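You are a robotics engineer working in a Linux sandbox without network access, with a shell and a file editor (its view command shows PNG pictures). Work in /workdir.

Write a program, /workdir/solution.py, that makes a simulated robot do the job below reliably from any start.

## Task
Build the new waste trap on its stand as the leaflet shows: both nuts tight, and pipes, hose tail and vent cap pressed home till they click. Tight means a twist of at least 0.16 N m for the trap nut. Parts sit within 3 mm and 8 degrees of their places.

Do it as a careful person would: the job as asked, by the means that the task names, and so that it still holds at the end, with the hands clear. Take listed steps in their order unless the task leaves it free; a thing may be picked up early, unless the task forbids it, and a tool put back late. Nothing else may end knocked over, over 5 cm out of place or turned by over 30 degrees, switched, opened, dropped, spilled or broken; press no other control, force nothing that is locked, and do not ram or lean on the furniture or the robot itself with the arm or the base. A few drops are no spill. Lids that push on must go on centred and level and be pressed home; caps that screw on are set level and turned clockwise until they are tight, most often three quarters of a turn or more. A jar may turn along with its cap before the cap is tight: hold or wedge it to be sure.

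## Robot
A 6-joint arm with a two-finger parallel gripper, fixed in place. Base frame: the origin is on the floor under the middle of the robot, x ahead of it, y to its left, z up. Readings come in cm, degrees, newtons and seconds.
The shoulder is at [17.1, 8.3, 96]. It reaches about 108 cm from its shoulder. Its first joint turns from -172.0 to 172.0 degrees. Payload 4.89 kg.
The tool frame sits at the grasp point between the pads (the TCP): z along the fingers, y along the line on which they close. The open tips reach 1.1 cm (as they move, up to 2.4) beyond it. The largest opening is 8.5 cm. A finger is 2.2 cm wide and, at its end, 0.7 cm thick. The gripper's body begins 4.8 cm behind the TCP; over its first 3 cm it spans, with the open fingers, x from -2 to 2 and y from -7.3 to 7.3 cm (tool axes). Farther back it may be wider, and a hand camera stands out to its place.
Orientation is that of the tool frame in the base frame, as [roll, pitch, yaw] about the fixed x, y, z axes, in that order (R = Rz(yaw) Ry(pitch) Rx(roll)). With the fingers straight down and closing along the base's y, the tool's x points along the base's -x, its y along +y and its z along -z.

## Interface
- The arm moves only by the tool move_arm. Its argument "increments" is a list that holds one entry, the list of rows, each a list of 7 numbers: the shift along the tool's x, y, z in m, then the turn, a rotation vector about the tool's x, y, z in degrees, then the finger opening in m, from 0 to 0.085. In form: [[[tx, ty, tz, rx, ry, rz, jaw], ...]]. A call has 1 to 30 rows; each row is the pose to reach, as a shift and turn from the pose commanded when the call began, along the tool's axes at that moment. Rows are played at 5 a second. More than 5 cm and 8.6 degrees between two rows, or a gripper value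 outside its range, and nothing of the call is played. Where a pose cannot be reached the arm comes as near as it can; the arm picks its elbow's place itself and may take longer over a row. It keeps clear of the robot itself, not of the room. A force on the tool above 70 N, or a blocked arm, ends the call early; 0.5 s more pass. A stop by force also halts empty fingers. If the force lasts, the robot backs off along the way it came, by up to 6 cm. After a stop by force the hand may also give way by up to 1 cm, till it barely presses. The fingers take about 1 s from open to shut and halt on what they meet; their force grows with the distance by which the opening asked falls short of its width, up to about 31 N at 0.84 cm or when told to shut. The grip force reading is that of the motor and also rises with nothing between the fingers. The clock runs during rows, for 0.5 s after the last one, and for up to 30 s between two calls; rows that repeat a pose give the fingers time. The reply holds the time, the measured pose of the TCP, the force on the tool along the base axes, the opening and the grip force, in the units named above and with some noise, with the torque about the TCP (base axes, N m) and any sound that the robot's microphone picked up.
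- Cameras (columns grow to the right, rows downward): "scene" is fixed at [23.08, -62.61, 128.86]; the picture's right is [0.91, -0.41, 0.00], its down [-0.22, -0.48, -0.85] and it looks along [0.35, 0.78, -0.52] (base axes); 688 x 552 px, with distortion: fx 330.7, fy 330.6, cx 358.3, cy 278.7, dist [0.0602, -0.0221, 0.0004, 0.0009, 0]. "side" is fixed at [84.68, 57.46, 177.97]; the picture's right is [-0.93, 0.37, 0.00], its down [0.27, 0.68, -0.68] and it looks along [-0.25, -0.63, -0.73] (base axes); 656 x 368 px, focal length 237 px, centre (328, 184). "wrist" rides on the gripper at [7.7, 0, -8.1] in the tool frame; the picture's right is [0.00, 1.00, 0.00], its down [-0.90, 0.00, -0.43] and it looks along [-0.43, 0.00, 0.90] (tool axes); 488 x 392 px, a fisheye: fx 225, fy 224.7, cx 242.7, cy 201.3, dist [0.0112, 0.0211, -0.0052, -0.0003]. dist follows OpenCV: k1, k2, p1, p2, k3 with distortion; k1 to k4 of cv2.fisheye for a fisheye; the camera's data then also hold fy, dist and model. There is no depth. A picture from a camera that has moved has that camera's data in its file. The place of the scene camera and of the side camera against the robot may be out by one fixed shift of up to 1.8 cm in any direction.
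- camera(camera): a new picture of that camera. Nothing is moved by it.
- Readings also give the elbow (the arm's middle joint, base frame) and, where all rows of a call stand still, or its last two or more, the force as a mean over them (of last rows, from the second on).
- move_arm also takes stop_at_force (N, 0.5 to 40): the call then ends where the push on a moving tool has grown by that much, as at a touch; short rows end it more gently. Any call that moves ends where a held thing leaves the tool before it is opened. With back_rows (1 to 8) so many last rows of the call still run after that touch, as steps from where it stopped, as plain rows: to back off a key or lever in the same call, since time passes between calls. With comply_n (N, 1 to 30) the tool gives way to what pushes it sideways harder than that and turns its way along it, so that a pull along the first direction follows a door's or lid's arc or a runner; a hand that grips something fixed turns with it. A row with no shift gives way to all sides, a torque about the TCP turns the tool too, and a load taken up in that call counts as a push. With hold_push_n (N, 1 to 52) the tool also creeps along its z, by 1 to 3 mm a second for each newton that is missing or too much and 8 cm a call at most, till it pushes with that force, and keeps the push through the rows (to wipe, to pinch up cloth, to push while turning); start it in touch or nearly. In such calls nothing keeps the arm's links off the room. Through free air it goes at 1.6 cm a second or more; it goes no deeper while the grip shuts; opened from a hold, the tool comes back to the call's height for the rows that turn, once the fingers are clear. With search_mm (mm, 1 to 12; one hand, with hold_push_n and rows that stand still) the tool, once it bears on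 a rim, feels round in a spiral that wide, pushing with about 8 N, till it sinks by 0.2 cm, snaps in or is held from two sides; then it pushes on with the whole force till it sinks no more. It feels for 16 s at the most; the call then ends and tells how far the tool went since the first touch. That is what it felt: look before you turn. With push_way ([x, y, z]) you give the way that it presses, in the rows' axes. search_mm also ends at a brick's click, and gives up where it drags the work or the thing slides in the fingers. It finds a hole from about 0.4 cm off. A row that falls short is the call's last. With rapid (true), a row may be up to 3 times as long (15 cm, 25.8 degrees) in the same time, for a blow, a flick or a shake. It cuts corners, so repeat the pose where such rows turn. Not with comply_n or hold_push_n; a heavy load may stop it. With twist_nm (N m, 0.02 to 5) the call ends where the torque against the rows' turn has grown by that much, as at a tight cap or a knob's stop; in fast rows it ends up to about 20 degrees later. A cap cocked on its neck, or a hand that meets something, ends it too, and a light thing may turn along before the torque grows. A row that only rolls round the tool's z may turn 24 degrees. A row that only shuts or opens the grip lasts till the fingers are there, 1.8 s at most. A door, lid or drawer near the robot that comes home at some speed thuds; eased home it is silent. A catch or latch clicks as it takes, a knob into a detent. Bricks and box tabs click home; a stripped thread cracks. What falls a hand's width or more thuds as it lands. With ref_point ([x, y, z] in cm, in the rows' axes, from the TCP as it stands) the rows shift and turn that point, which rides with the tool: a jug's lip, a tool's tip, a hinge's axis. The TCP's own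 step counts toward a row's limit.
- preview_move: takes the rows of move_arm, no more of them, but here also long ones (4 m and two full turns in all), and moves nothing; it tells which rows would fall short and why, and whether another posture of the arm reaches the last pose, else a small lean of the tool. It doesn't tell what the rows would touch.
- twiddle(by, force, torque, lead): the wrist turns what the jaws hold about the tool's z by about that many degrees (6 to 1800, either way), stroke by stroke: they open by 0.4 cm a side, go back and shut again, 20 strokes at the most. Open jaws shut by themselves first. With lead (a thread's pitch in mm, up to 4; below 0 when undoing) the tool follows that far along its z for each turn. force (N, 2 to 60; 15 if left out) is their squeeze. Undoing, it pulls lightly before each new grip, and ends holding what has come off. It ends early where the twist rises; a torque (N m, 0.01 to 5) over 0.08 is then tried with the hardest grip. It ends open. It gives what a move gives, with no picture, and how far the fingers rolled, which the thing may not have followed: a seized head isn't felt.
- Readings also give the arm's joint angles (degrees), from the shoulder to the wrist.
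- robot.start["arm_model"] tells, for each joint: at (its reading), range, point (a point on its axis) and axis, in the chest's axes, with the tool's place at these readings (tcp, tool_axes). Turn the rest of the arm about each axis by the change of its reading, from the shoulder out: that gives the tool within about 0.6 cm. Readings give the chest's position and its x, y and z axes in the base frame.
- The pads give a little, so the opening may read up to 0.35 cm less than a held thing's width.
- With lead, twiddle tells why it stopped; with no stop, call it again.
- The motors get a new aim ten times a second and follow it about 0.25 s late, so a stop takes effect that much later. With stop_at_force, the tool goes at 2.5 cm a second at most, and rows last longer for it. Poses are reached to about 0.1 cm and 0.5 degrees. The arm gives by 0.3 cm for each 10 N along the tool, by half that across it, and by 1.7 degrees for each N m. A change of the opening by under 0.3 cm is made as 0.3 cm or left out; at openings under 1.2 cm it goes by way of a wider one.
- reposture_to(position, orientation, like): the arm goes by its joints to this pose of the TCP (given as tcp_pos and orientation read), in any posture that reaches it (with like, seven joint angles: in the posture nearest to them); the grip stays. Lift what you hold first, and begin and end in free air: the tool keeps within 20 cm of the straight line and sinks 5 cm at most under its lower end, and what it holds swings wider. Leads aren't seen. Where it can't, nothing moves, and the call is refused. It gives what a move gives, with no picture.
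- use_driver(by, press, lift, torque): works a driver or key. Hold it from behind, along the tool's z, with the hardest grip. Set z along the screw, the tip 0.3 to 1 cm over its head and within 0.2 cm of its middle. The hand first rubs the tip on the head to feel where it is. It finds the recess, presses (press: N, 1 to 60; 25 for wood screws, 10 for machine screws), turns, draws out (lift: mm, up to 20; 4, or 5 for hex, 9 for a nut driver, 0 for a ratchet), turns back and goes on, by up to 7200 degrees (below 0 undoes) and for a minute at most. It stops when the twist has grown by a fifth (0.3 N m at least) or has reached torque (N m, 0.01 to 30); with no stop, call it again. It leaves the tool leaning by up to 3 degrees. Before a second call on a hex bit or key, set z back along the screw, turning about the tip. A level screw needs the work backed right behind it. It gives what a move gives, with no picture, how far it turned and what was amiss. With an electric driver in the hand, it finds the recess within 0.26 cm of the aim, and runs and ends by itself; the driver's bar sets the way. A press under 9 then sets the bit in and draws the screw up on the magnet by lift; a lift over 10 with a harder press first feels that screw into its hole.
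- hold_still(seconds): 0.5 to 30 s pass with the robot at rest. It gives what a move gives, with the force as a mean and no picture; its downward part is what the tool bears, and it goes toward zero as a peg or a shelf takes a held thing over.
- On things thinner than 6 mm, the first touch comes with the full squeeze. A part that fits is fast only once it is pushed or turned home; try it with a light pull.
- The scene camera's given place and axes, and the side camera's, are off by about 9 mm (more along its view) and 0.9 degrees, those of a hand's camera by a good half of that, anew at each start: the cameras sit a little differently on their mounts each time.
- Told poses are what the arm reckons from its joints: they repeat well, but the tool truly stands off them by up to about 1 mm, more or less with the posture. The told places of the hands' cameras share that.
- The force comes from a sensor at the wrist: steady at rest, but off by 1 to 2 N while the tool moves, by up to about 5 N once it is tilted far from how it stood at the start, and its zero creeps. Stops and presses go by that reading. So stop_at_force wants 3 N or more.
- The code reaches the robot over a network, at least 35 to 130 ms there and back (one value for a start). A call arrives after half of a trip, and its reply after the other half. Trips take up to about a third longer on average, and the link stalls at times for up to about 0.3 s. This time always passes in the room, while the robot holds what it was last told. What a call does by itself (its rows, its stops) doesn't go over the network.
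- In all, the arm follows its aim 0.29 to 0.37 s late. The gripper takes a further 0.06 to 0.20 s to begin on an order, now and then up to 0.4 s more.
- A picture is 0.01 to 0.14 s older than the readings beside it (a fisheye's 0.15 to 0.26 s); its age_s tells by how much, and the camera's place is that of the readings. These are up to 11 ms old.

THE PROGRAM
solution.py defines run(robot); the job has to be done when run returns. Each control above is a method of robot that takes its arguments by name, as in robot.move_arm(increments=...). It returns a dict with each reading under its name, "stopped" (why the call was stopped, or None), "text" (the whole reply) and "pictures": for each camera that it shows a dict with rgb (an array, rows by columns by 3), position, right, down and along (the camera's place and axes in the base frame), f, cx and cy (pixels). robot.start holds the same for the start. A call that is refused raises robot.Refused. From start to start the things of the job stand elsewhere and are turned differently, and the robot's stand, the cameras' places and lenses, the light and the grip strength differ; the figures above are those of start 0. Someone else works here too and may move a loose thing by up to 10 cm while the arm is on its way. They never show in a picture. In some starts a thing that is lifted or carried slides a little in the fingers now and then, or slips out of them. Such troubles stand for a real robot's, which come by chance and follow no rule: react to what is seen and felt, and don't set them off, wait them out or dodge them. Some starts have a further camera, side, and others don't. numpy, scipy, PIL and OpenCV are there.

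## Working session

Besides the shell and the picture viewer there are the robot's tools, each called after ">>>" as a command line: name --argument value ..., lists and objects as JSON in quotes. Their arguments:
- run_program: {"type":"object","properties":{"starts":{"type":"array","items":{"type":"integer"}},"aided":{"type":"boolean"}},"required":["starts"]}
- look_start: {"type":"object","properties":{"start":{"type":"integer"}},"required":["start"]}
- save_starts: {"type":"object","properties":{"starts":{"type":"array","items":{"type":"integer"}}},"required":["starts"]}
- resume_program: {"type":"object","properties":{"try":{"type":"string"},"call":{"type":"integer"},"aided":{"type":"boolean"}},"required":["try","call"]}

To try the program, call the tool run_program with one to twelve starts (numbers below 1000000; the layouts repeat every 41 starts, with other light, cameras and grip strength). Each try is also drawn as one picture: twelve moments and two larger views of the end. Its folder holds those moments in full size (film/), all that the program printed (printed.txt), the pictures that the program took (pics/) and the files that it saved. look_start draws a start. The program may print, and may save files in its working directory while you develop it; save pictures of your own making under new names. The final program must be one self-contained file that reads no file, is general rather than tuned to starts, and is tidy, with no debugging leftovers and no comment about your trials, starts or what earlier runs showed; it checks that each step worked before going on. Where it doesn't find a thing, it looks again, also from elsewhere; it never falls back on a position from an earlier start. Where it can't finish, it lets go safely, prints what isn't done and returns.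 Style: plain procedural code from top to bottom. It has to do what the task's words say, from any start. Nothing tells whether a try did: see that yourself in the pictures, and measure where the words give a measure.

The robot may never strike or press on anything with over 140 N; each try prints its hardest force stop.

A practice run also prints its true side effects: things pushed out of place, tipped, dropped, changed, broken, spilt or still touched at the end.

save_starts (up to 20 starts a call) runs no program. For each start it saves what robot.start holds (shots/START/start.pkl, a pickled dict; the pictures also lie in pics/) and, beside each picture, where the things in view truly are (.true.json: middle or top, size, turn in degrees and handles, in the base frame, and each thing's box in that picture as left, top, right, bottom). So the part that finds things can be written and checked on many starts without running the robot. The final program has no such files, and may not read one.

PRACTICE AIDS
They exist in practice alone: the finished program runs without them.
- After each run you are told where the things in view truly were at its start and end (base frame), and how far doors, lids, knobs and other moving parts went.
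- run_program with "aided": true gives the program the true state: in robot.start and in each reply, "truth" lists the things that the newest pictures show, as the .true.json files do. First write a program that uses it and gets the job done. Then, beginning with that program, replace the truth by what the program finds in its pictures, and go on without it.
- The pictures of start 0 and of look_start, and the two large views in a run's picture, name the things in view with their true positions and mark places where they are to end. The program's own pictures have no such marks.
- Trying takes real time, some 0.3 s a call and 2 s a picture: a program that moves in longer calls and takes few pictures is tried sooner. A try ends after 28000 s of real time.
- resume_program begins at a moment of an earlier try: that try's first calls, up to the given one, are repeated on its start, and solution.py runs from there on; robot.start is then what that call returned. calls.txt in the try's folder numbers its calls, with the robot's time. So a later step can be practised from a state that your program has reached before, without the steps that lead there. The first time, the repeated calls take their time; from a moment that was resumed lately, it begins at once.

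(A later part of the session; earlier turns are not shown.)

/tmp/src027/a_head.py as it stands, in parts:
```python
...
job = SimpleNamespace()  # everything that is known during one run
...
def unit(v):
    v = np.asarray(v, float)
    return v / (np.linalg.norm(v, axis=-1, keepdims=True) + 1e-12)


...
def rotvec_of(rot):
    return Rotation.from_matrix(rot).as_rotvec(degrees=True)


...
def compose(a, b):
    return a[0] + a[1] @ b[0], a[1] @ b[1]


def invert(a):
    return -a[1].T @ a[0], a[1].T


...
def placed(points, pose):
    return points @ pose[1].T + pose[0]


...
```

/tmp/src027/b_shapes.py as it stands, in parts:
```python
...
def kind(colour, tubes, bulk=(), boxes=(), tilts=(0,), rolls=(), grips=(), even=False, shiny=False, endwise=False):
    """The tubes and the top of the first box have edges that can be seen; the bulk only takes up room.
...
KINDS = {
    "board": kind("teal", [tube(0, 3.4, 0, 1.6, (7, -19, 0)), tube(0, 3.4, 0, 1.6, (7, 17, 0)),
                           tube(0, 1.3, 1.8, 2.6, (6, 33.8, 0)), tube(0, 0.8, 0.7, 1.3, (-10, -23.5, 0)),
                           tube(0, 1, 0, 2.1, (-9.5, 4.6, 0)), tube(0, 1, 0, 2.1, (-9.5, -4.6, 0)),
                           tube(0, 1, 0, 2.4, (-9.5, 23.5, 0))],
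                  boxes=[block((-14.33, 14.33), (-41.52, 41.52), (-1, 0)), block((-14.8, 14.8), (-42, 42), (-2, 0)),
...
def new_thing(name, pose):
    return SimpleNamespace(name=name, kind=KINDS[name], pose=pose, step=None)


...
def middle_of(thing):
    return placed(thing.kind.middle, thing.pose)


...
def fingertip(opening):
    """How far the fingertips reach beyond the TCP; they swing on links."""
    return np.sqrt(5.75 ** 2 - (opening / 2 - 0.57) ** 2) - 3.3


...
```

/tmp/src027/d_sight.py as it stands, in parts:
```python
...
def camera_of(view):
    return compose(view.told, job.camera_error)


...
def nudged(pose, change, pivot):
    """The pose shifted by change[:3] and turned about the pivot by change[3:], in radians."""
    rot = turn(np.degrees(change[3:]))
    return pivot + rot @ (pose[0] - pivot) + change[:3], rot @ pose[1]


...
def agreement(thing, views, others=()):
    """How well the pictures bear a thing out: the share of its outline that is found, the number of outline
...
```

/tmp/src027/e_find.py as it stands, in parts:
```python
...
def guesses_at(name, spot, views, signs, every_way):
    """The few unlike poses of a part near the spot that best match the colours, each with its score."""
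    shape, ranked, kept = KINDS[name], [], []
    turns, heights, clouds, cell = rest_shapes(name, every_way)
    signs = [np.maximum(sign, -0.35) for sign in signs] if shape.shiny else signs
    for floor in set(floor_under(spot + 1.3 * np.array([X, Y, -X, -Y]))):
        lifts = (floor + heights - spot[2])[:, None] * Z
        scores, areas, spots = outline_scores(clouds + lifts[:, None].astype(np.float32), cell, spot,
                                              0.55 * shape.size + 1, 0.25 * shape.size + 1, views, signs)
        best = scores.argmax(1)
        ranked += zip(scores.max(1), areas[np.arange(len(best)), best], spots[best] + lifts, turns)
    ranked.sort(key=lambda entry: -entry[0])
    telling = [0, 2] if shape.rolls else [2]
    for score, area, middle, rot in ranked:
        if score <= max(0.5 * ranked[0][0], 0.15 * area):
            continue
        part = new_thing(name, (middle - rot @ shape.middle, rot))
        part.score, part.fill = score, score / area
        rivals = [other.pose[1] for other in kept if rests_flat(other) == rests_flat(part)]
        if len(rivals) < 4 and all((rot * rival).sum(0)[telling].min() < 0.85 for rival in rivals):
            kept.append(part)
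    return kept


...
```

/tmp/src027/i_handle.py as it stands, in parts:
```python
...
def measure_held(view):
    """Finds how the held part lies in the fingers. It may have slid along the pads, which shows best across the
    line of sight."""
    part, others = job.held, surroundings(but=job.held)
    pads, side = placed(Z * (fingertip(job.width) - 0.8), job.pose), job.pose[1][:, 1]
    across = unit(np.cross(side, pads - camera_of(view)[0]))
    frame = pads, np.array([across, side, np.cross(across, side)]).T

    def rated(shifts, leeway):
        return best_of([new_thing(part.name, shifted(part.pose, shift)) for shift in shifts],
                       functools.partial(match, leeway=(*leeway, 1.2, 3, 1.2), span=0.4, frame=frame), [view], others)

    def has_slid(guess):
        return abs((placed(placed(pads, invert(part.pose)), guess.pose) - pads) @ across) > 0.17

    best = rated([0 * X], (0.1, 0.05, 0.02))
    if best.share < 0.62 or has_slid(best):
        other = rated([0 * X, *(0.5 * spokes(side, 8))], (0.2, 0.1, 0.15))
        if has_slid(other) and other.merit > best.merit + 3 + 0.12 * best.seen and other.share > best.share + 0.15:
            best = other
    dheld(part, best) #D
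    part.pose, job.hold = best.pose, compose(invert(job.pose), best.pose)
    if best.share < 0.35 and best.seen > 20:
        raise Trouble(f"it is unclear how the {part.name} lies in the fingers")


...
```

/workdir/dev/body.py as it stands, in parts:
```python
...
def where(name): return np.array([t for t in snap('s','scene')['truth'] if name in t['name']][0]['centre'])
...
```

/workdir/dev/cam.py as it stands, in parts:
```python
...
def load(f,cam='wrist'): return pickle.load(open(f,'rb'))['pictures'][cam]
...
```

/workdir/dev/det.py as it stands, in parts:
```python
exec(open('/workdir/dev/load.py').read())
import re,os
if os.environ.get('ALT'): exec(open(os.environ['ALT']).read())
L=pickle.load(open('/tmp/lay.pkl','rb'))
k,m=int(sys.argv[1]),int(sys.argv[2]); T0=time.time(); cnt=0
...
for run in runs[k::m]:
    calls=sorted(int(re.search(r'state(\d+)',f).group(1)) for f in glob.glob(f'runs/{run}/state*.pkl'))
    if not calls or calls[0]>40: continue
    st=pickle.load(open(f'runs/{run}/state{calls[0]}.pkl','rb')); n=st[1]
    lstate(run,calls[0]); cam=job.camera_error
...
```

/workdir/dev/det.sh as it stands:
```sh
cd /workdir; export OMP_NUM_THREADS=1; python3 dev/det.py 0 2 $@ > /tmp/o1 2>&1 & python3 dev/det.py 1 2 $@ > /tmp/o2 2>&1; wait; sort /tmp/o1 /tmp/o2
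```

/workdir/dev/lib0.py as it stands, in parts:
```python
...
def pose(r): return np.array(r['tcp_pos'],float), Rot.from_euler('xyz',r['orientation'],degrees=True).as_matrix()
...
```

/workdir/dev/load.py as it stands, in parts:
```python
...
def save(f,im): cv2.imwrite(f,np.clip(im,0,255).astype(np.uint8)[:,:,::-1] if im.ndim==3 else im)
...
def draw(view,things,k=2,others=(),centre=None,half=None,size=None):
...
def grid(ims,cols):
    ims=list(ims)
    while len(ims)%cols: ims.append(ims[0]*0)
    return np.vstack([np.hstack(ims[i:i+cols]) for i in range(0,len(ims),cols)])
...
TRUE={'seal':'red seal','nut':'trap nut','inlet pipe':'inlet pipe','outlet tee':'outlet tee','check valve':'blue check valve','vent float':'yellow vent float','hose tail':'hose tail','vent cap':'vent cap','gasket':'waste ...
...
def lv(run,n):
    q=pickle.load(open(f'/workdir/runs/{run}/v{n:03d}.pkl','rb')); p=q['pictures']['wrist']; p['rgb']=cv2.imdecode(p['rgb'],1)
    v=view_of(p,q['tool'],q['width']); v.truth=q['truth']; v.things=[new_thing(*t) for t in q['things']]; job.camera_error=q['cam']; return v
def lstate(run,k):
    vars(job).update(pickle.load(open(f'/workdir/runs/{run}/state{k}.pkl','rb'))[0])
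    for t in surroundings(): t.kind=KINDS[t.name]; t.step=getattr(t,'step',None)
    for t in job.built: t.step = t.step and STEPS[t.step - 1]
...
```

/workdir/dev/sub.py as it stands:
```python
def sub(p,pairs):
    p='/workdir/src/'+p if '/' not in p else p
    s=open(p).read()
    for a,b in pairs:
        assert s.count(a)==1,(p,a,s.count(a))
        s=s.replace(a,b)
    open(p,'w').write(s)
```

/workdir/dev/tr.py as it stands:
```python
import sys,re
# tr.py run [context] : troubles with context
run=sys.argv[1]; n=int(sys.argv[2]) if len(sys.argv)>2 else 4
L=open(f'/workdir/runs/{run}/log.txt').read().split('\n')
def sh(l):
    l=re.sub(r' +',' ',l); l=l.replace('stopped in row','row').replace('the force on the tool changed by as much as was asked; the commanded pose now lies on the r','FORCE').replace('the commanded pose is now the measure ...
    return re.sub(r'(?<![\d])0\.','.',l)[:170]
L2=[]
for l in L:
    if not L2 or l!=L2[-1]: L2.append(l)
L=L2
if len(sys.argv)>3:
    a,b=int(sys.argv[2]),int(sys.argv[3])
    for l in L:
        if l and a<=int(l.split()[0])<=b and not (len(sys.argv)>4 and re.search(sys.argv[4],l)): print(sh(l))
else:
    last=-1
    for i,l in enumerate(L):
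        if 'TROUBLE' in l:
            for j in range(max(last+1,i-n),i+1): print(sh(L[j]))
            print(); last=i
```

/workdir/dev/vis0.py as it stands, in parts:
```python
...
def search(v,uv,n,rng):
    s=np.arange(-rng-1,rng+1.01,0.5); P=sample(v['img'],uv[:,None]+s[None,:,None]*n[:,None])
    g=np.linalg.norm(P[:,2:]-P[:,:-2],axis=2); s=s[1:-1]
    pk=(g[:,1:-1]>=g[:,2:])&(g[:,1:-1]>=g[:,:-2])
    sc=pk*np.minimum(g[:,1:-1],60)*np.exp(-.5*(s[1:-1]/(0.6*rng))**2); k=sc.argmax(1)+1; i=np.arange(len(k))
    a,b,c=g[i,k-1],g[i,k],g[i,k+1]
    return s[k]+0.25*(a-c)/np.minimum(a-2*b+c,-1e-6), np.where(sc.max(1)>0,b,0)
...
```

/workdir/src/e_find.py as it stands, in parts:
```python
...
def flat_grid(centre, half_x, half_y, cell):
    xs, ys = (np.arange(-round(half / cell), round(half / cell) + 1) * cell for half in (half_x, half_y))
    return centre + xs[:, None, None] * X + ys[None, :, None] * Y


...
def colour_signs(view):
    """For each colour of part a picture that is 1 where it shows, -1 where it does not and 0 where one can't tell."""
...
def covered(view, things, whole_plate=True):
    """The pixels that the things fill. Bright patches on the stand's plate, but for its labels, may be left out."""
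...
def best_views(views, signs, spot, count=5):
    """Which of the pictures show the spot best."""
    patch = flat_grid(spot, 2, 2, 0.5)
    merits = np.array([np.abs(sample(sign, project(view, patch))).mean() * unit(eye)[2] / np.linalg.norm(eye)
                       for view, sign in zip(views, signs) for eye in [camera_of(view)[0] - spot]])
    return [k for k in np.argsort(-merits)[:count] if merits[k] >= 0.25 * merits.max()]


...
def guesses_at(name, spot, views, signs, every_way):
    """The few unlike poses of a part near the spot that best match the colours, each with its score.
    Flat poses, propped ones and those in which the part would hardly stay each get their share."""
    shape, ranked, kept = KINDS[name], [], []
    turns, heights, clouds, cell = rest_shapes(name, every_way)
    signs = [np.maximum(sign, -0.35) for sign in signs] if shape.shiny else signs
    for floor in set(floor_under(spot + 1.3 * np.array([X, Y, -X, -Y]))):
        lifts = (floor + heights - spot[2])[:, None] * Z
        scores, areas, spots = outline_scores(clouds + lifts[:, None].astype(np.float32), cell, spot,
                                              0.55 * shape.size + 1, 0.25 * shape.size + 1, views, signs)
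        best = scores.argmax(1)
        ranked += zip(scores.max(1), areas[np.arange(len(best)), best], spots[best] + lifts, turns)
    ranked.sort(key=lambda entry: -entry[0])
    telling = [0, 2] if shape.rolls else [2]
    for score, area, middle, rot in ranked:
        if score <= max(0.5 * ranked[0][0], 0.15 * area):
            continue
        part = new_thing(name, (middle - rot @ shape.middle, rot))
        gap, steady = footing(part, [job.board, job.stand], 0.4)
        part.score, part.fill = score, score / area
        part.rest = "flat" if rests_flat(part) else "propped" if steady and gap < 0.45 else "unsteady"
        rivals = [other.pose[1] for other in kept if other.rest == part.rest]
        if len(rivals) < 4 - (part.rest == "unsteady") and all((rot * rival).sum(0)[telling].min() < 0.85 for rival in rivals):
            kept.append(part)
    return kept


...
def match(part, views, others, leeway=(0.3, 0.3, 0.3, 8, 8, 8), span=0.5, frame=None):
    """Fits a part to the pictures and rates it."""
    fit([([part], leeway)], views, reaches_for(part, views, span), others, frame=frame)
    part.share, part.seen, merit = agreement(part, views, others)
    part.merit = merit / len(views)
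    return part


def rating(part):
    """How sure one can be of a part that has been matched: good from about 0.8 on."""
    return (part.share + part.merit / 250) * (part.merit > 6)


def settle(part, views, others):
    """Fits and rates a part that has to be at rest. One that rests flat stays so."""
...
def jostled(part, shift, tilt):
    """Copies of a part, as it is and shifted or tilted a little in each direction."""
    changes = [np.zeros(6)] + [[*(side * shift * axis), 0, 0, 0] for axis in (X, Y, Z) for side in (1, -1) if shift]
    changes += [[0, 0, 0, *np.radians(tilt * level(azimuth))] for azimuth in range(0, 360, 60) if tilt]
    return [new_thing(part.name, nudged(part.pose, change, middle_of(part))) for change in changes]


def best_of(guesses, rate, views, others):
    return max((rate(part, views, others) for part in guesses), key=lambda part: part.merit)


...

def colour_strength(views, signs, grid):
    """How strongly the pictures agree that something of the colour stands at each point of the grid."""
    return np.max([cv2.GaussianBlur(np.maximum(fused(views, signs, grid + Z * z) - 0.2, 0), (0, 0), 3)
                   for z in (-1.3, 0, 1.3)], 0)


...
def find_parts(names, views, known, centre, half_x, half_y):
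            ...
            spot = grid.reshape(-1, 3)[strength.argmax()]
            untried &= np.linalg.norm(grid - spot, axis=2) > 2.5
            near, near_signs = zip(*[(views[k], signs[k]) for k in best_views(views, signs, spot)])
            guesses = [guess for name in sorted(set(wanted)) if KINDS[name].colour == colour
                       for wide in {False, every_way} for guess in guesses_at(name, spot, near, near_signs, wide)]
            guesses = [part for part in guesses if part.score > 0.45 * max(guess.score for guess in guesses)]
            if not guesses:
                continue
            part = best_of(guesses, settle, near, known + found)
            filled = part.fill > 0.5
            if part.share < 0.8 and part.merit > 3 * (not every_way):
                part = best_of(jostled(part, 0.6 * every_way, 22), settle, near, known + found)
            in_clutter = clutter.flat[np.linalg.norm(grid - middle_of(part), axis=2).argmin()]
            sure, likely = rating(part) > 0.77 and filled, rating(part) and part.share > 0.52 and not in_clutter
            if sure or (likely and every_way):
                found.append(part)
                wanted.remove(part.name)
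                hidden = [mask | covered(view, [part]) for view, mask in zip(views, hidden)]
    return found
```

```bash
cd /workdir && cat > /tmp/c.py <<'E'
exec(open('/workdir/dev/load.py').read())
import re
L=pickle.load(open('/tmp/lay.pkl','rb'))
for run,name in [a.split(':') for a in sys.argv[1:]]:
    name=name.replace('_',' ')
    calls=sorted(int(re.search(r'state(\d+)',f).group(1)) for f in glob.glob(f'runs/{run}/state*.pkl'))
    n=pickle.load(open(f'runs/{run}/state{calls[0]}.pkl','rb'))[1]
    lstate(run,calls[0]); cam=job.camera_error
    V=[lv(run,i) for i in range(n-13,n-3)]; job.camera_error=cam
    t=[t for t in L[int(run.split('start')[1])%41] if t['name']==TRUE[name]][-1]; spot=np.array(t['centre'])*[1,1,0]+Z*76.4; print(run,t['centre'],t['tilt'])
    known=[job.board,job.stand,job.leaflet]
    hidden=[covered(v,known) for v in V]; signs=[np.where(m,0,colour_signs(v)[KINDS[name].colour]) for v,m in zip(V,hidden)]
    grid_=flat_grid(spot,3,3,.3); st=colour_strength(V,signs,grid_); sp=grid_.reshape(-1,3)[st.argmax()]; print('strength',st.max(),sp)
    near,ns=zip(*[(V[k],signs[k]) for k in best_views(V,signs,sp)])
    for wide in (False,):
        for g in guesses_at(name,sp,near,ns,wide):
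            settle(g,near,known); j=best_of(jostled(g,0,22),settle,near,known); print(g.rest,'%.1f f%.2f'%(g.score,g.fill),middle_of(g),g.pose[1][:,2],'sh %.2f m %.0f'%(g.share,g.merit),'J',j.pose[1][:,2],'sh %.2f m %.0f'%(j.share,j.merit))
E
python3 /tmp/c.py 023_start37:hose_tail 027_start212:hose_tail 026_start211:hose_tail
```

```text
023_start37 [61.7, -35.4, 75.9] 117
strength 0.610678 [ 64.7 -35.4  76.4]
flat 3.5 f0.82 [ 62.01 -35.62  76.44] [0.99 0.13 0.  ] sh 0.46 m -4 J [ 0.87 -0.01 -0.49] sh 0.58 m 7
unsteady 3.4 f0.76 [ 62.41 -35.48  77.1 ] [ 0.87 -0.01 -0.5 ] sh 0.53 m 4 J [ 0.86  0.04 -0.51] sh 0.57 m 8
flat 3.3 f0.59 [ 61.81 -35.29  76.44] [-1.   -0.05  0.  ] sh 0.45 m 2 J [-0.87  0.1  -0.47] sh 0.78 m 24
unsteady 3.1 f0.59 [ 62.05 -35.35  76.85] [-0.91  0.16  0.39] sh 0.47 m -3 J [-0.98  0.2   0.  ] sh 0.52 m 3
flat 3.1 f0.59 [ 62.84 -35.5   77.51] [0. 0. 1.] sh 0.47 m 2 J [-0.24  0.14  0.96] sh 0.51 m 3
unsteady 2.8 f0.55 [ 61.72 -35.31  75.8 ] [-0.87  0.06 -0.49] sh 0.71 m 19 J [-0.88  0.12 -0.46] sh 0.79 m 28
flat 2.8 f0.48 [ 61.95 -36.38  76.44] [-0.74 -0.68 -0.  ] sh 0.45 m -1 J [-0.7  -0.7  -0.16] sh 0.45 m 2
propped 2.7 f0.47 [ 62.01 -35.36  76.09] [-0.75 -0.23 -0.62] sh 0.67 m 12 J [-0.87  0.09 -0.48] sh 0.77 m 23
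propped 1.9 f0.38 [ 62.32 -36.2   76.38] [ 0.71  0.58 -0.39] sh 0.49 m 1 J [ 0.78  0.3  -0.55] sh 0.53 m 4
027_start212 [61.6, -13.5, 75.8] 81
strength 0.3955138 [ 63.1 -13.5  76.4]
unsteady 1.4 f0.72 [ 61.36 -13.88  76.68] [ 0.89  0.25 -0.38] sh 0.49 m 0 J [ 0.93  0.23 -0.27] sh 0.49 m 3
flat 1.1 f0.61 [ 61.66 -13.74  76.4 ] [ 0.98  0.2  -0.  ] sh 0.44 m 2 J [0.98 0.1  0.15] sh 0.77 m 35
unsteady 0.8 f0.48 [ 61.37 -12.88  77.15] [ 0.76 -0.34 -0.56] sh 0.40 m -3 J [ 0.83 -0.42 -0.36] sh 0.40 m -2
unsteady 0.8 f0.57 [ 61.62 -14.74  77.21] [ 0.49  0.61 -0.63] sh 0.42 m -4 J [ 0.42  0.84 -0.34] sh 0.40 m -0
flat 0.7 f0.74 [ 60.67 -13.    76.4 ] [ 0.96 -0.29 -0.  ] sh 0.38 m -2 J [ 0.97 -0.09 -0.23] sh 0.42 m -2
026_start211 [86.4, -24.6, 75.5] 104
strength 0.5849455 [ 87.  -24.3  76.4]
unsteady 2.7 f0.66 [ 86.29 -24.81  76.19] [-0.94  0.02  0.34] sh 0.47 m 2 J [-0.92  0.15  0.36] sh 0.58 m 4
propped 2.4 f0.57 [ 87.21 -24.66  76.27] [ 0.87 -0.03 -0.49] sh 0.61 m 4 J [ 0.69 -0.11 -0.72] sh 0.63 m 4
propped 2.3 f0.44 [ 86.07 -24.81  75.72] [-0.84  0.04 -0.54] sh 0.55 m 5 J [-0.95 -0.04 -0.3 ] sh 0.57 m 22
flat 2.2 f0.39 [ 86.19 -24.56  75.36] [-0.99 -0.13 -0.  ] sh 0.69 m 15 J [-0.96 -0.13 -0.25] sh 0.80 m 30
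flat 2.0 f0.38 [ 86.04 -24.53  76.43] [ 0. -0.  1.] sh 0.60 m 11 J [ 0. -0.  1.] sh 0.62 m 13
flat 1.7 f0.29 [ 86.93 -24.98  75.36] [ 0.97  0.23 -0.  ] sh 0.50 m 0 J [ 0.97  0.2  -0.1 ] sh 0.61 m 6
unsteady 1.5 f0.25 [ 85.88 -24.59  76.5 ] [0.82 0.12 0.57] sh 0.38 m -4 J [0.89 0.12 0.44] sh 0.63 m 6
```

```bash
cd /workdir && python3 - <<'E'
exec(open('/workdir/dev/sub.py').read())
sub('e_find.py',[("""        if len(rivals) < 4 - (part.rest == "unsteady") and""","""        if len(rivals) < 4 and"""),
("""            part = best_of(guesses, settle, near, known + found)
            filled = part.fill > 0.5
            if part.share < 0.8 and part.merit > 3 * (not every_way):
                part = best_of(jostled(part, 0.6 * every_way, 22), settle, near, known + found)
""","""            guesses = sorted([settle(part, near, known + found) for part in guesses], key=lambda part: -part.merit)
            part, filled = guesses[0], any(guess.fill > 0.5 for guess in guesses[:3])
            if part.share < 0.8 and part.merit > 1.5 * (not every_way):
                nearby = [other for guess in guesses[:1 if rating(part) > 0.77 else 3]
                          for other in jostled(guess, 0.6 * every_way, 22)]
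                part = best_of(nearby, settle, near, known + found)
""")])
E
sh dev/det.sh
```

```text
023_26 t14   | inlet pipe e2.1 dt0 (t43) sh0.69 m32
025_139 t15   | vent float e0.1 dt-9 (t90) sh0.76 m15
026_218 t15   | check valve e0.9 dt31 (t90) sh0.97 m17
done 35 527
done 36 543
```

```bash
cd /workdir && python3 dev/tr.py 027_start222 7 | head -42; grep -h "plan\|grip outlet" runs/02[5-7]_start*/log.txt | grep -B1 "grip outlet" | grep -c "(2.80" 
```

```text
 581 v83 ===== outlet tee call 291 real 1524
 592 v85 review outlet tee [ 73.19 -36.36 77.07] tilt 89.6 sh .76 n 294 m 50 
 592 v85 plan 1.85 lean 30/60 (2.80 4.30) tcp [-.05 1.41 11.39] cam el 74
 598 v86 before grasp .64 100
 598 v86 final outlet tee [ 73.19 -36.35 77.07] tilt 89.4 sh .74 n 392 m 42 
 604 v86 grip outlet tee 2.80 2.81
 606 v87 held [.11 .02 .11] [ .18 .58 -.04] sh .34 n 47 
 606 v87 TROUBLE it is unclear how the outlet tee lies in the fingers

 619 v87 > row 8: FORCEo [ 76.06 -29.81 78.58] [-1.9 -2.3 1.9]
 638 v90 review outlet tee [ 70.57 -33.03 77.07] tilt 89.9 sh .80 n 472 m 57 
 651 v93 built .79 990.00 [78.21 .98 85.98] -.02
 651 v93 ===== outlet tee call 325 real 1666
 660 v95 review outlet tee [ 70.6 -33.07 76.9 ] tilt 89.6 sh .75 n 355 m 51 
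 660 v95 plan 1.83 lean 45/45 (2.80 4.30) tcp [-.08 .95 11.92] cam el 89
 666 v96 before grasp .19 92
 666 v96 TROUBLE the outlet tee has been moved

 850 v110 > row 6: FORCEo [78.32 -4.51 98.62] [1. 2.2 1.5]
 850 v110 short [-.12 .26 3.59] [1. 2.2 1.5]
 852 v110 short [-.08 .26 3.55] [1.5 2.4 6.5]
 854 v110 peck [ .15 -.26 . ]
 856 v110 > row 5: FORCEo [78.56 -5. 98.67] [.8 2. 1.6]
 856 v110 short [ .12 -.21 3.64] [.8 2. 1.6]
 858 v110 short [ .12 -.2 3.63] [-1.3 2.3 6.3]
 859 v110 TROUBLE the outlet tee does not go into its place

 1034 v135 inspect outlet tee [78.22 -5.2 88.51] tilt .4 sh .86 n 338 m 71 
 1034 v135 off [ .02 . -.18] .35
 1034 v135 ===== check valve call 544 real 2630
 1049 v137 review check valve [ 79.59 -13.47 76.28] tilt .0 sh .85 n 73 m 21 
 1049 v137 review hose tail [ 67.04 -12.91 76.45] tilt 90.0 sh .90 n 77 m 25 
 1049 v137 plan .59 lean 15/15 (1.20 2.70) tcp [-.06 -.14 4.37] cam el 31
 1060 v138 before grasp .26 37
 1060 v138 TROUBLE the check valve has been moved

42
```

```bash
cd /workdir && python3 dev/tr.py 027_start222 680 900 "peck|built|short" | cut -c1-130| head -40; cat > /tmp/a.py <<'E'
exec(open('/workdir/dev/load.py').read())
run='027_start222'; ims=[]
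for n in (87,106,107,108,109,110):
    v=lv(run,n); p=[t for t in v.things if t.name=='outlet tee']; im=draw(v,p,centre=middle_of(p[0]),half=9,size=420); cv2.putText(im,str(n),(5,20),0,.7,(255,255,0),2); ims.append(im)
save('/tmp/o.png',grid(ims,3))
E
python3 /tmp/a.py; for d in runs/02[0-7]_start*; do awk -v d=${d#runs/} '/=====/{s=$4" "$5} / plan /&&s=="outlet tee"{p=$4" "$6" "$7} /grip outlet tee/&&p{g=1;next} g&&/ held /{match($0,/sh [0-9.]+/); print d,p,substr($0,RSTART,RLENGTH); g=0;p=""}' $d/log.txt 2>/dev/null; done | sed 's/_start/_/' | awk '{print $4,$6}' | sort | awk '{a[$1]=a[$1]" "$2} END{for(k in a)print k,a[k]}'
```

```text
 685 v99 review outlet tee [ 70.56 -33.04 77.07] tilt 89.9 sh .82 n 473 m 56 
 698 v102 ===== outlet tee call 349 real 1758
 708 v104 review outlet tee [ 70.59 -33.02 77.04] tilt 89.5 sh .80 n 298 m 52 
 708 v104 plan 1.84 lean 30/60 (2.80 4.30) tcp [-.05 1.41 11.39] cam el 74
 714 v105 before grasp .73 98
 714 v105 final outlet tee [ 70.59 -33.01 77.05] tilt 89.6 sh .78 n 398 m 49 
 720 v105 grip outlet tee 2.80 2.81
 722 v106 held [.08 .01 .18] [-.05 2.81 -.11] sh .47 n 64 
 728 v107 held [.03 .15 .15] [ .24 3.01 -1.45] sh .71 n 60 
 728 v107 aim [ .06 .02 -. ] [.15 .48 7.57]
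 730 v108 held [. .01 .01] [ .31 .42 -.15] sh .65 n 65 
 730 v108 aim [ .05 -.02 -. ] [.03 .15 4.35]
 734 v108 > row 7: FORCEo [78.48 -4.85 98.63] [1. 1.6 1.8]
 740 v108 > row 6: FORCEo [78.6 -4.69 98.64] [.5 1.4 1.6]
 746 v108 > row 6: FORCEo [78.46 -4.85 98.62] [.4 1.8 1.8]
 752 v108 > row 5: FORCEo [78.5 -4.69 98.62] [.9 1.7 2.2]
 757 v108 > row 5: FORCEo [78.44 -4.83 98.62] [.6 1.8 1.7]
 764 v108 > row 6: FORCEo [78.37 -4.66 98.63] [1. 2. 1.6]
 769 v108 > row 6: FORCEo [78.55 -4.83 98.64] [1.4 1.8 2.1]
 774 v109 held [ .02 -. .01] [ .29 .25 -.03] sh .66 n 69 
 774 v109 aim [ .05 -.02 -. ] [ .09 -.05 4.39]
 777 v109 > row 7: FORCEo [78.47 -4.73 98.62] [.3 2. 1.3]
 783 v109 > row 5: FORCEo [78.65 -4.79 98.66] [.6 1.9 1.4]
 789 v109 > row 6: FORCEo [78.24 -4.74 98.66] [1.1 1.8 1.9]
 795 v109 > row 6: FORCEo [78.53 -4.58 98.59] [.3 1.9 2.1]
 801 v109 > row 5: FORCEo [78.38 -4.98 98.63] [.7 1.6 1.9]
 807 v109 > row 6: FORCEo [78.41 -4.58 98.6 ] [1.4 1.8 1.5]
 813 v109 > row 4: FORCEo [78.55 -4.92 98.66] [.8 1.5 1.8]
 817 v110 held [ .02 -.01 .01] [.31 .18 .04] sh .72 n 70 
 817 v110 aim [ .05 -.03 -. ] [-.05 -.04 4.38]
 821 v110 > row 7: FORCEo [78.42 -4.7 98.61] [.2 1.6 1.7]
 827 v110 > row 6: FORCEo [78.68 -4.81 98.7 ] [.2 2.1 1.4]
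 833 v110 > row 6: FORCEo [78.2 -4.78 98.66] [.4 2. 2. ]
 839 v110 > row 6: FORCEo [78.59 -4.5 98.63] [.2 1.5 1.1]
 845 v110 > row 6: FORCEo [78.28 -5.05 98.66] [1. 2. 1.9]
 850 v110 > row 6: FORCEo [78.32 -4.51 98.62] [1. 2.2 1.5]
 856 v110 > row 5: FORCEo [78.56 -5. 98.67] [.8 2. 1.6]
 859 v110 TROUBLE the outlet tee does not go into its place
 861 v110 aside .04 [ 72.26 -38.3 77.11] 90.00
 876 v110 > row 8: FORCEo [ 72.14 -26.65 78.21] [-1.6 -2.3 1.3]
68/75  0.69
34/30  0.68
30/30  0.77
15/15  0.78 0.78
31/30  0.79
(2.80  0.27 0.34 0.47 0.49 0.51 0.54 0.58 0.61 0.62 0.67 0.67 0.68 0.69 0.69 0.70 0.71 0.71 0.74 0.74 0.74 0.75 0.75 0.76 0.76 0.77 0.78 0.78 0.78 0.79 0.81 0.81 0.81 0.82 0.82 0.82 0.82 0.83 0.83 0.84 0.84 0.84 0.84 0.84 0.85 0.85 0.85 0.85 0.86 0.86 0.86 0.86 0.87 0.87 0.87 0.87 0.88 0.88 0.88 0.88 0.88 0.89 0.89 0.89 0.89 0.90 0.90 0.90 0.91 0.91 0.91 0.91 0.92 0.92 0.92 0.96 0.98
33/30  0.76
(4.20  0.73
```

View /tmp/o.png

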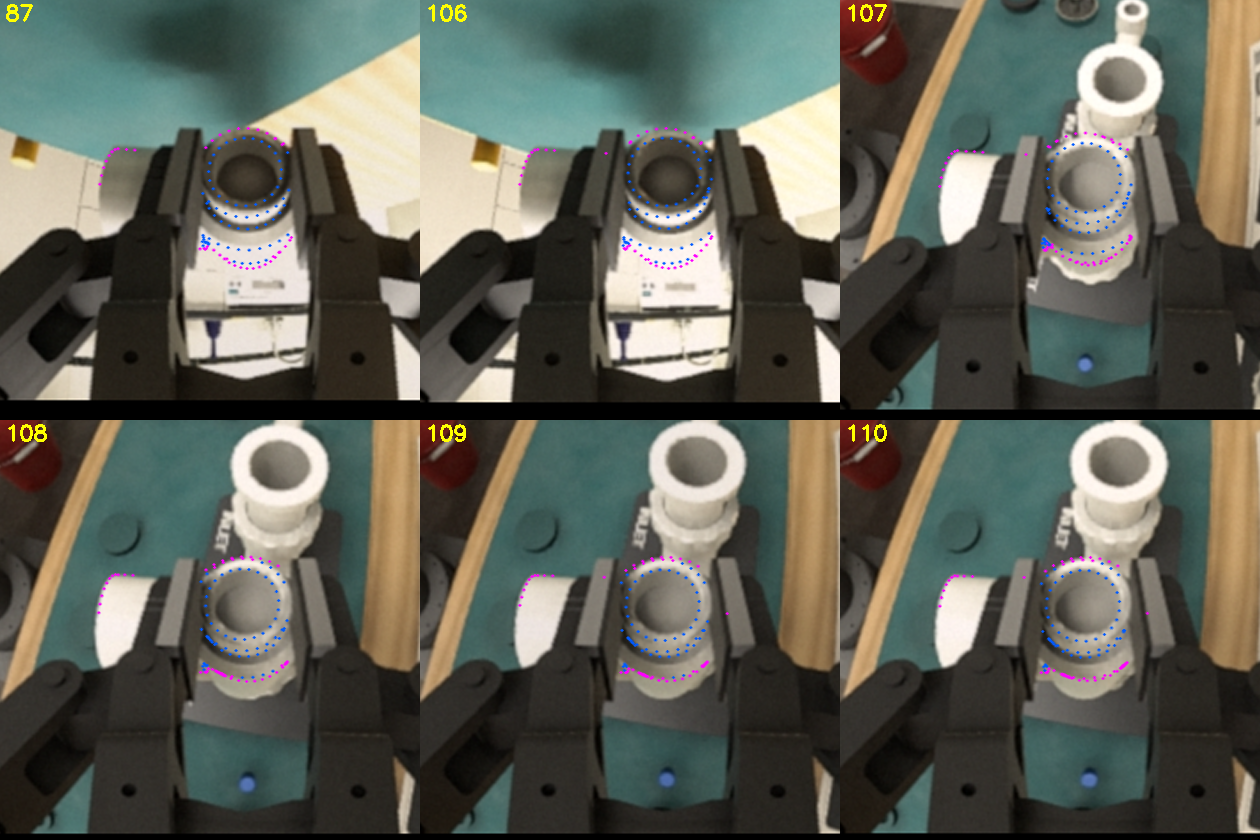

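```bash
cd /workdir && cat > /tmp/a.py <<'E'
exec(open('/workdir/dev/load.py').read())
run='027_start222'; lstate(run,349)
v=lv(run,106); p=[t for t in v.things if t.name=='outlet tee'][0]; hold=compose(invert(v.tool),p.pose)
for n in (106,107,108):
    v=lv(run,n); others=[t for t in v.things if t.name!='outlet tee']
    pads, side = placed(Z * (fingertip(2.8) - 0.8), v.tool), v.tool[1][:, 1]
    across = unit(np.cross(side, pads - camera_of(v)[0])); frame = pads, np.array([across, side, np.cross(across, side)]).T
    for sw in (-6,-3,0,3,6,9,12):
        q=new_thing('outlet tee',nudged(compose(v.tool,hold),[0,0,0,*np.radians(side*sw)],pads)); a=agreement(q,[v],others)
        match(q,[v],others,(0.1,.05,.02,1.2,3,1.2),.4,frame); r=rotvec_of(q.pose[1]@compose(v.tool,hold)[1].T)@v.tool[1]
        print(n,sw,'raw %.2f %.0f'%(a[0],a[2]),'fit',r,'sh %.2f m %.0f'%(q.share,q.merit))
E
python3 /tmp/a.py;  python3 dev/tr.py 027_start222 880 1000 "peck|built" | cut -c1-130| grep "held\|plan\|short"
```

```text
106 -6 raw 0.32 -5 fit [ 0.06 -6.84  0.34] sh 0.36 m -1
106 -3 raw 0.29 -10 fit [ 0.01 -4.52  0.42] sh 0.33 m -2
106 0 raw 0.33 -4 fit [-0.06  2.8  -0.09] sh 0.47 m 2
106 3 raw 0.35 4 fit [-0.01  6.1  -1.79] sh 0.63 m 24
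106 6 raw 0.38 5 fit [-0.05  6.52 -1.89] sh 0.63 m 23
106 9 raw 0.11 -13 fit [-0.04 13.15 -0.25] sh 0.31 m 7
106 12 raw 0.15 -4 fit [-0.07 13.6  -0.02] sh 0.30 m 6
107 -6 raw 0.40 6 fit [-0.09 -2.6   0.12] sh 0.66 m 18
107 -3 raw 0.67 16 fit [-0.56 -2.53  0.69] sh 0.61 m 14
107 0 raw 0.49 11 fit [-0.64  0.08  0.78] sh 0.70 m 24
107 3 raw 0.30 -0 fit [ 0.33  5.6  -1.57] sh 0.68 m 33
107 6 raw 0.24 -7 fit [0.91 6.26 1.43] sh 0.37 m 1
107 9 raw 0.18 -9 fit [-0.48 10.05 -0.38] sh 0.38 m 1
107 12 raw 0.33 7 fit [-0.38 12.72 -0.67] sh 0.36 m 7
108 -6 raw 0.36 -6 fit [-0.28 -5.46  0.4 ] sh 0.42 m 4
108 -3 raw 0.38 5 fit [-1.11 -0.4   0.86] sh 0.79 m 24
108 0 raw 0.38 4 fit [-1.09 -0.38  0.84] sh 0.78 m 25
108 3 raw 0.13 -15 fit [ 0.31  5.75 -1.58] sh 0.62 m 29
108 6 raw 0.15 -17 fit [0.3  5.47 0.76] sh 0.36 m -0
108 9 raw 0.23 -13 fit [-1.09  9.96 -0.42] sh 0.68 m 16
108 12 raw 0.32 4 fit [-0.31 12.63 -0.74] sh 0.49 m 5
 916 v118 plan 1.81 lean 45/45 (2.80 4.30) tcp [-.03 .95 11.92] cam el 89
 930 v120 held [-.02 -.02 -.02] [-.04 -.11 .37] sh .71 n 38 
 935 v121 held [-.03 .04 -.01] [-.37 -.35 -.13] sh .91 n 36 
 937 v122 held [-.03 .01 -.02] [-.13 -.26 -.14] sh .88 n 36 
 941 v122 short [.07 .05 3.06] [-.3 1.6 .3]
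 943 v122 short [.07 .07 1.88] [ .7 2. -.1]
 945 v122 short [.09 .04 .93] [.6 1.6 .6]
 946 v122 short [.09 .06 .14] [-.2 2.3 6.4]
 946 v123 held [-.02 -.02 -.03] [-.16 -.04 .44] sh .74 n 37 
```

```bash
cd /workdir && for d in runs/02[3-7]_start*; do awk -v d=${d#runs/} '/=====/{s=$4" "$5} / held /{match($0,/sh [0-9.]+/); v=substr($0,RSTART+3,RLENGTH-3); if (v+0<0.57) {l=$0; sub(/.*held/,"",l); gsub(/ +/," ",l); gsub(/0\./,".",l); sub(/tilt.*/,"",l); print d,$2,s,l}}' $d/log.txt 2>/dev/null; done | sed 's/_start/_/; s/ call//' | head -50
```

```text
023_113 v29 outlet seal  thing left the tool; the commanded pose is now the measured one [69.14 -5.23 89.73] [.1 .4 .4]
023_16 v87 outlet tee  thing left the tool; the commanded pose is now the measured one [73.05 6.41 94.69] [. .1 3. ]
023_22 v90 outlet tee  thing left the tool; the commanded pose is now the measured one [73.07 -3.27 94.71] [2.2 .5 .5]
023_26 v59 inlet pipe  thing left the tool; the commanded pose is now the measured one [89.08 12.59 95.99] [-.3 .7 -.6]
023_26 v104 outlet tee  thing left the tool; the commanded pose is now the measured one heard: snap [83.07 -8.49 93.25] [ .3 .3 -8.3]
023_26 v115 outlet tee  thing left the tool; the commanded pose is now the measured one [83.2 .61 94.29] [ .2 -.2 -.3]
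023_26 v115 outlet tee  thing left the tool; the commanded pose is now the measured one [83.07 -8.57 94.73] [.1 .1 3.4]
023_26 v167 gasket  thing left the tool; the commanded pose is now the measured one heard: thud [ 67.09 21.17 103.9 ] [ .7 -.1 .3]
023_31 v106 outlet tee  thing left the tool; the commanded pose is now the measured one [68.13 -3.52 94.68] [.6 .2 .6]
023_35 v71 inlet pipe  thing left the tool; the commanded pose is now the measured one [83.38 2.88 94.33] [.1 .6 2.1]
023_35 v90 outlet tee  thing left the tool; the commanded pose is now the measured one [83.12 11.71 94.75] [-.1 .7 4.2]
023_38 v90 outlet tee  thing left the tool; the commanded pose is now the measured one [83.06 -3.37 94.65] [-2. -.9 1.3]
023_42 v90 outlet tee  thing left the tool; the commanded pose is now the measured one [73.21 6.55 94.78] [.4 .3 .5]
023_51 v77 inlet pipe  thing left the tool; the commanded pose is now the measured one [68.04 5.78 94.28] [. .2 .4]
023_87 v92 outlet tee  [-.01 -.08 .01] [.41 1.01 .67] sh .51 n 64 ERR [.15 .11 .01] 
023_87 v104 outlet tee  thing left the tool; the commanded pose is now the measured one [73.04 1.73 94.83] [-.2 1.1 -.6]
025_113 v127 vent cap  thing left the tool; the commanded pose is now the measured one [ 73.93 -34.8 82.41] [-.6 .4 -1.1]
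025_113 v148 gasket  thing left the tool; the commanded pose is now the measured one heard: thud [ 66.42 6.29 103.96] [-.5 .3 -.6]
025_113 v158 gasket  [.22 .06 .13] [-.47 .78 1.21] sh .39 n 66 ERR [ .02 -.15 .58] 
025_113 v159 gasket  [.05 . .06] [ .21 -1.09 .29] sh .47 n 65 ERR [ .08 -.17 .55] 
025_113 v160 gasket  [-.02 -.02 .01] [-. -.76 -.12] sh .48 n 65 ERR [.01 . .32] 
025_133 v106 outlet tee  thing left the tool; the commanded pose is now the measured one [68.07 -3.61 94.71] [ .4 -.2 .4]
025_136 v80 inlet pipe  thing left the tool; the commanded pose is now the measured one [88.2 16. 94.32] [-.5 -.3 1. ]
025_136 v99 outlet tee  thing left the tool; the commanded pose is now the measured one [87.97 6.62 94.89] [-.4 -.3 3.2]
025_139 v90 outlet tee  thing left the tool; the commanded pose is now the measured one [73.15 6.44 94.79] [-.4 .1 .5]
025_145 v36 inlet nut  thing left the tool; the commanded pose is now the measured one [65.86 16.46 79.2 ] [ .3 -.2 .1]
025_145 v99 outlet tee  thing left the tool; the commanded pose is now the measured one [73.07 -3.41 94.66] [-.1 .3 1.9]
025_148 v100 outlet tee  thing left the tool; the commanded pose is now the measured one [78.14 -3.51 94.86] [.9 .1 1. ]
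025_151 v94 outlet tee  thing left the tool; the commanded pose is now the measured one [88.02 6.51 94.52] [-.2 .1 4. ]
025_151 v101 check valve  [-.04 .03 -.01] [-.27 -.85 -.01] sh .49 n 15 ERR [ .02 -.19 -.22] 
025_151 v102 check valve  [-.01 .02 -. ] [-.26 -.23 -.02] sh .51 n 15 ERR [-.1 -.12 -.27] 
025_151 v103 check valve  [.01 .01 . ] [-.1 .12 -.01] sh .56 n 12 ERR [-.13 -.08 -.28] 
025_154 v85 outlet tee  thing left the tool; the commanded pose is now the measured one [68.09 -3.59 94.56] [-1.9 -.2 5.9]
025_157 v68 inlet pipe  thing left the tool; the commanded pose is now the measured one [68.07 .74 94.21] [ .4 .9 -.6]
025_160 v97 outlet tee  thing left the tool; the commanded pose is now the measured one [83.17 -3.37 94.84] [-.6 -.9 -.5]
026_200 v48 outlet nut  thing left the tool; the commanded pose is now the measured one heard: thud [77.61 -5.68 91.84] [-.9 .3 .1]
026_200 v101 outlet tee  [ .12 -.02 .16] [.11 1.95 .35] sh .54 n 59 
026_200 v113 outlet tee  thing left the tool; the commanded pose is now the measured one [83.1 -3.42 94.85] [ .7 .2 -.1]
026_201 v96 outlet tee  thing left the tool; the commanded pose is now the measured one [83.11 -3.37 94.69] [-.2 .4 3.3]
026_203 v94 outlet tee  thing left the tool; the commanded pose is now the measured one [83.05 11.51 94.63] [.5 .3 1.7]
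026_204 v103 outlet tee  thing left the tool; the commanded pose is now the measured one [83.16 11.66 94.88] [-.1 -.1 -.2]
026_204 v143 hose tail  thing left the tool; the commanded pose is now the measured one [83.11 2.48 94.31] [-.2 -.9 . ]
026_205 v91 outlet tee  thing left the tool; the commanded pose is now the measured one [73.22 -3.23 94.6 ] [.4 .1 .3]
026_206 v38 inlet nut  [ .01 -.03 . ] [ .66 .47 -.2 ] sh .54 n 76 
026_206 v80 inlet pipe  thing left the tool; the commanded pose is now the measured one [73.27 15.52 94.22] [-.1 .1 .4]
026_207 v80 inlet pipe  thing left the tool; the commanded pose is now the measured one [78.46 .74 94.32] [-.1 .7 .2]
026_209 v71 inlet pipe  thing left the tool; the commanded pose is now the measured one [67.93 1.94 94.26] [-.2 .6 .8]
026_210 v92 outlet tee  [-.02 -.01 .05] [-.18 1.51 .19] sh .27 n 60 
026_210 v102 outlet tee  [-.01 .02 -.04] [-.12 -.89 -.22] sh .49 n 45 
026_210 v114 outlet tee  thing left the tool; the commanded pose is now the measured one [73.08 1.69 94.66] [2.6 .1 3.5]
```

```bash
cd /workdir && python3 - <<'E'
exec(open('/workdir/dev/sub.py').read())
sub('i_handle.py',[("""    part.pose, job.hold = best.pose, compose(invert(job.pose), best.pose)
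    if best.share < 0.35""","""    if best.share > 0.55 or not part.kind.rolls:
        part.pose, job.hold = best.pose, compose(invert(job.pose), best.pose)
    if best.share < 0.35"""),
("""which shows best across the
    line of sight.\"\"\"""","""which shows best across the
    line of sight. A pipe is too long for a poor match to be trusted.\"\"\"""")])
E
sh dev/make.sh dev && rm -rf /tmp/src028 && cp -r src /tmp/src028 && awk 'length>120' src/*.py | grep -v '#D'
```

```text
1971 solution.py
```

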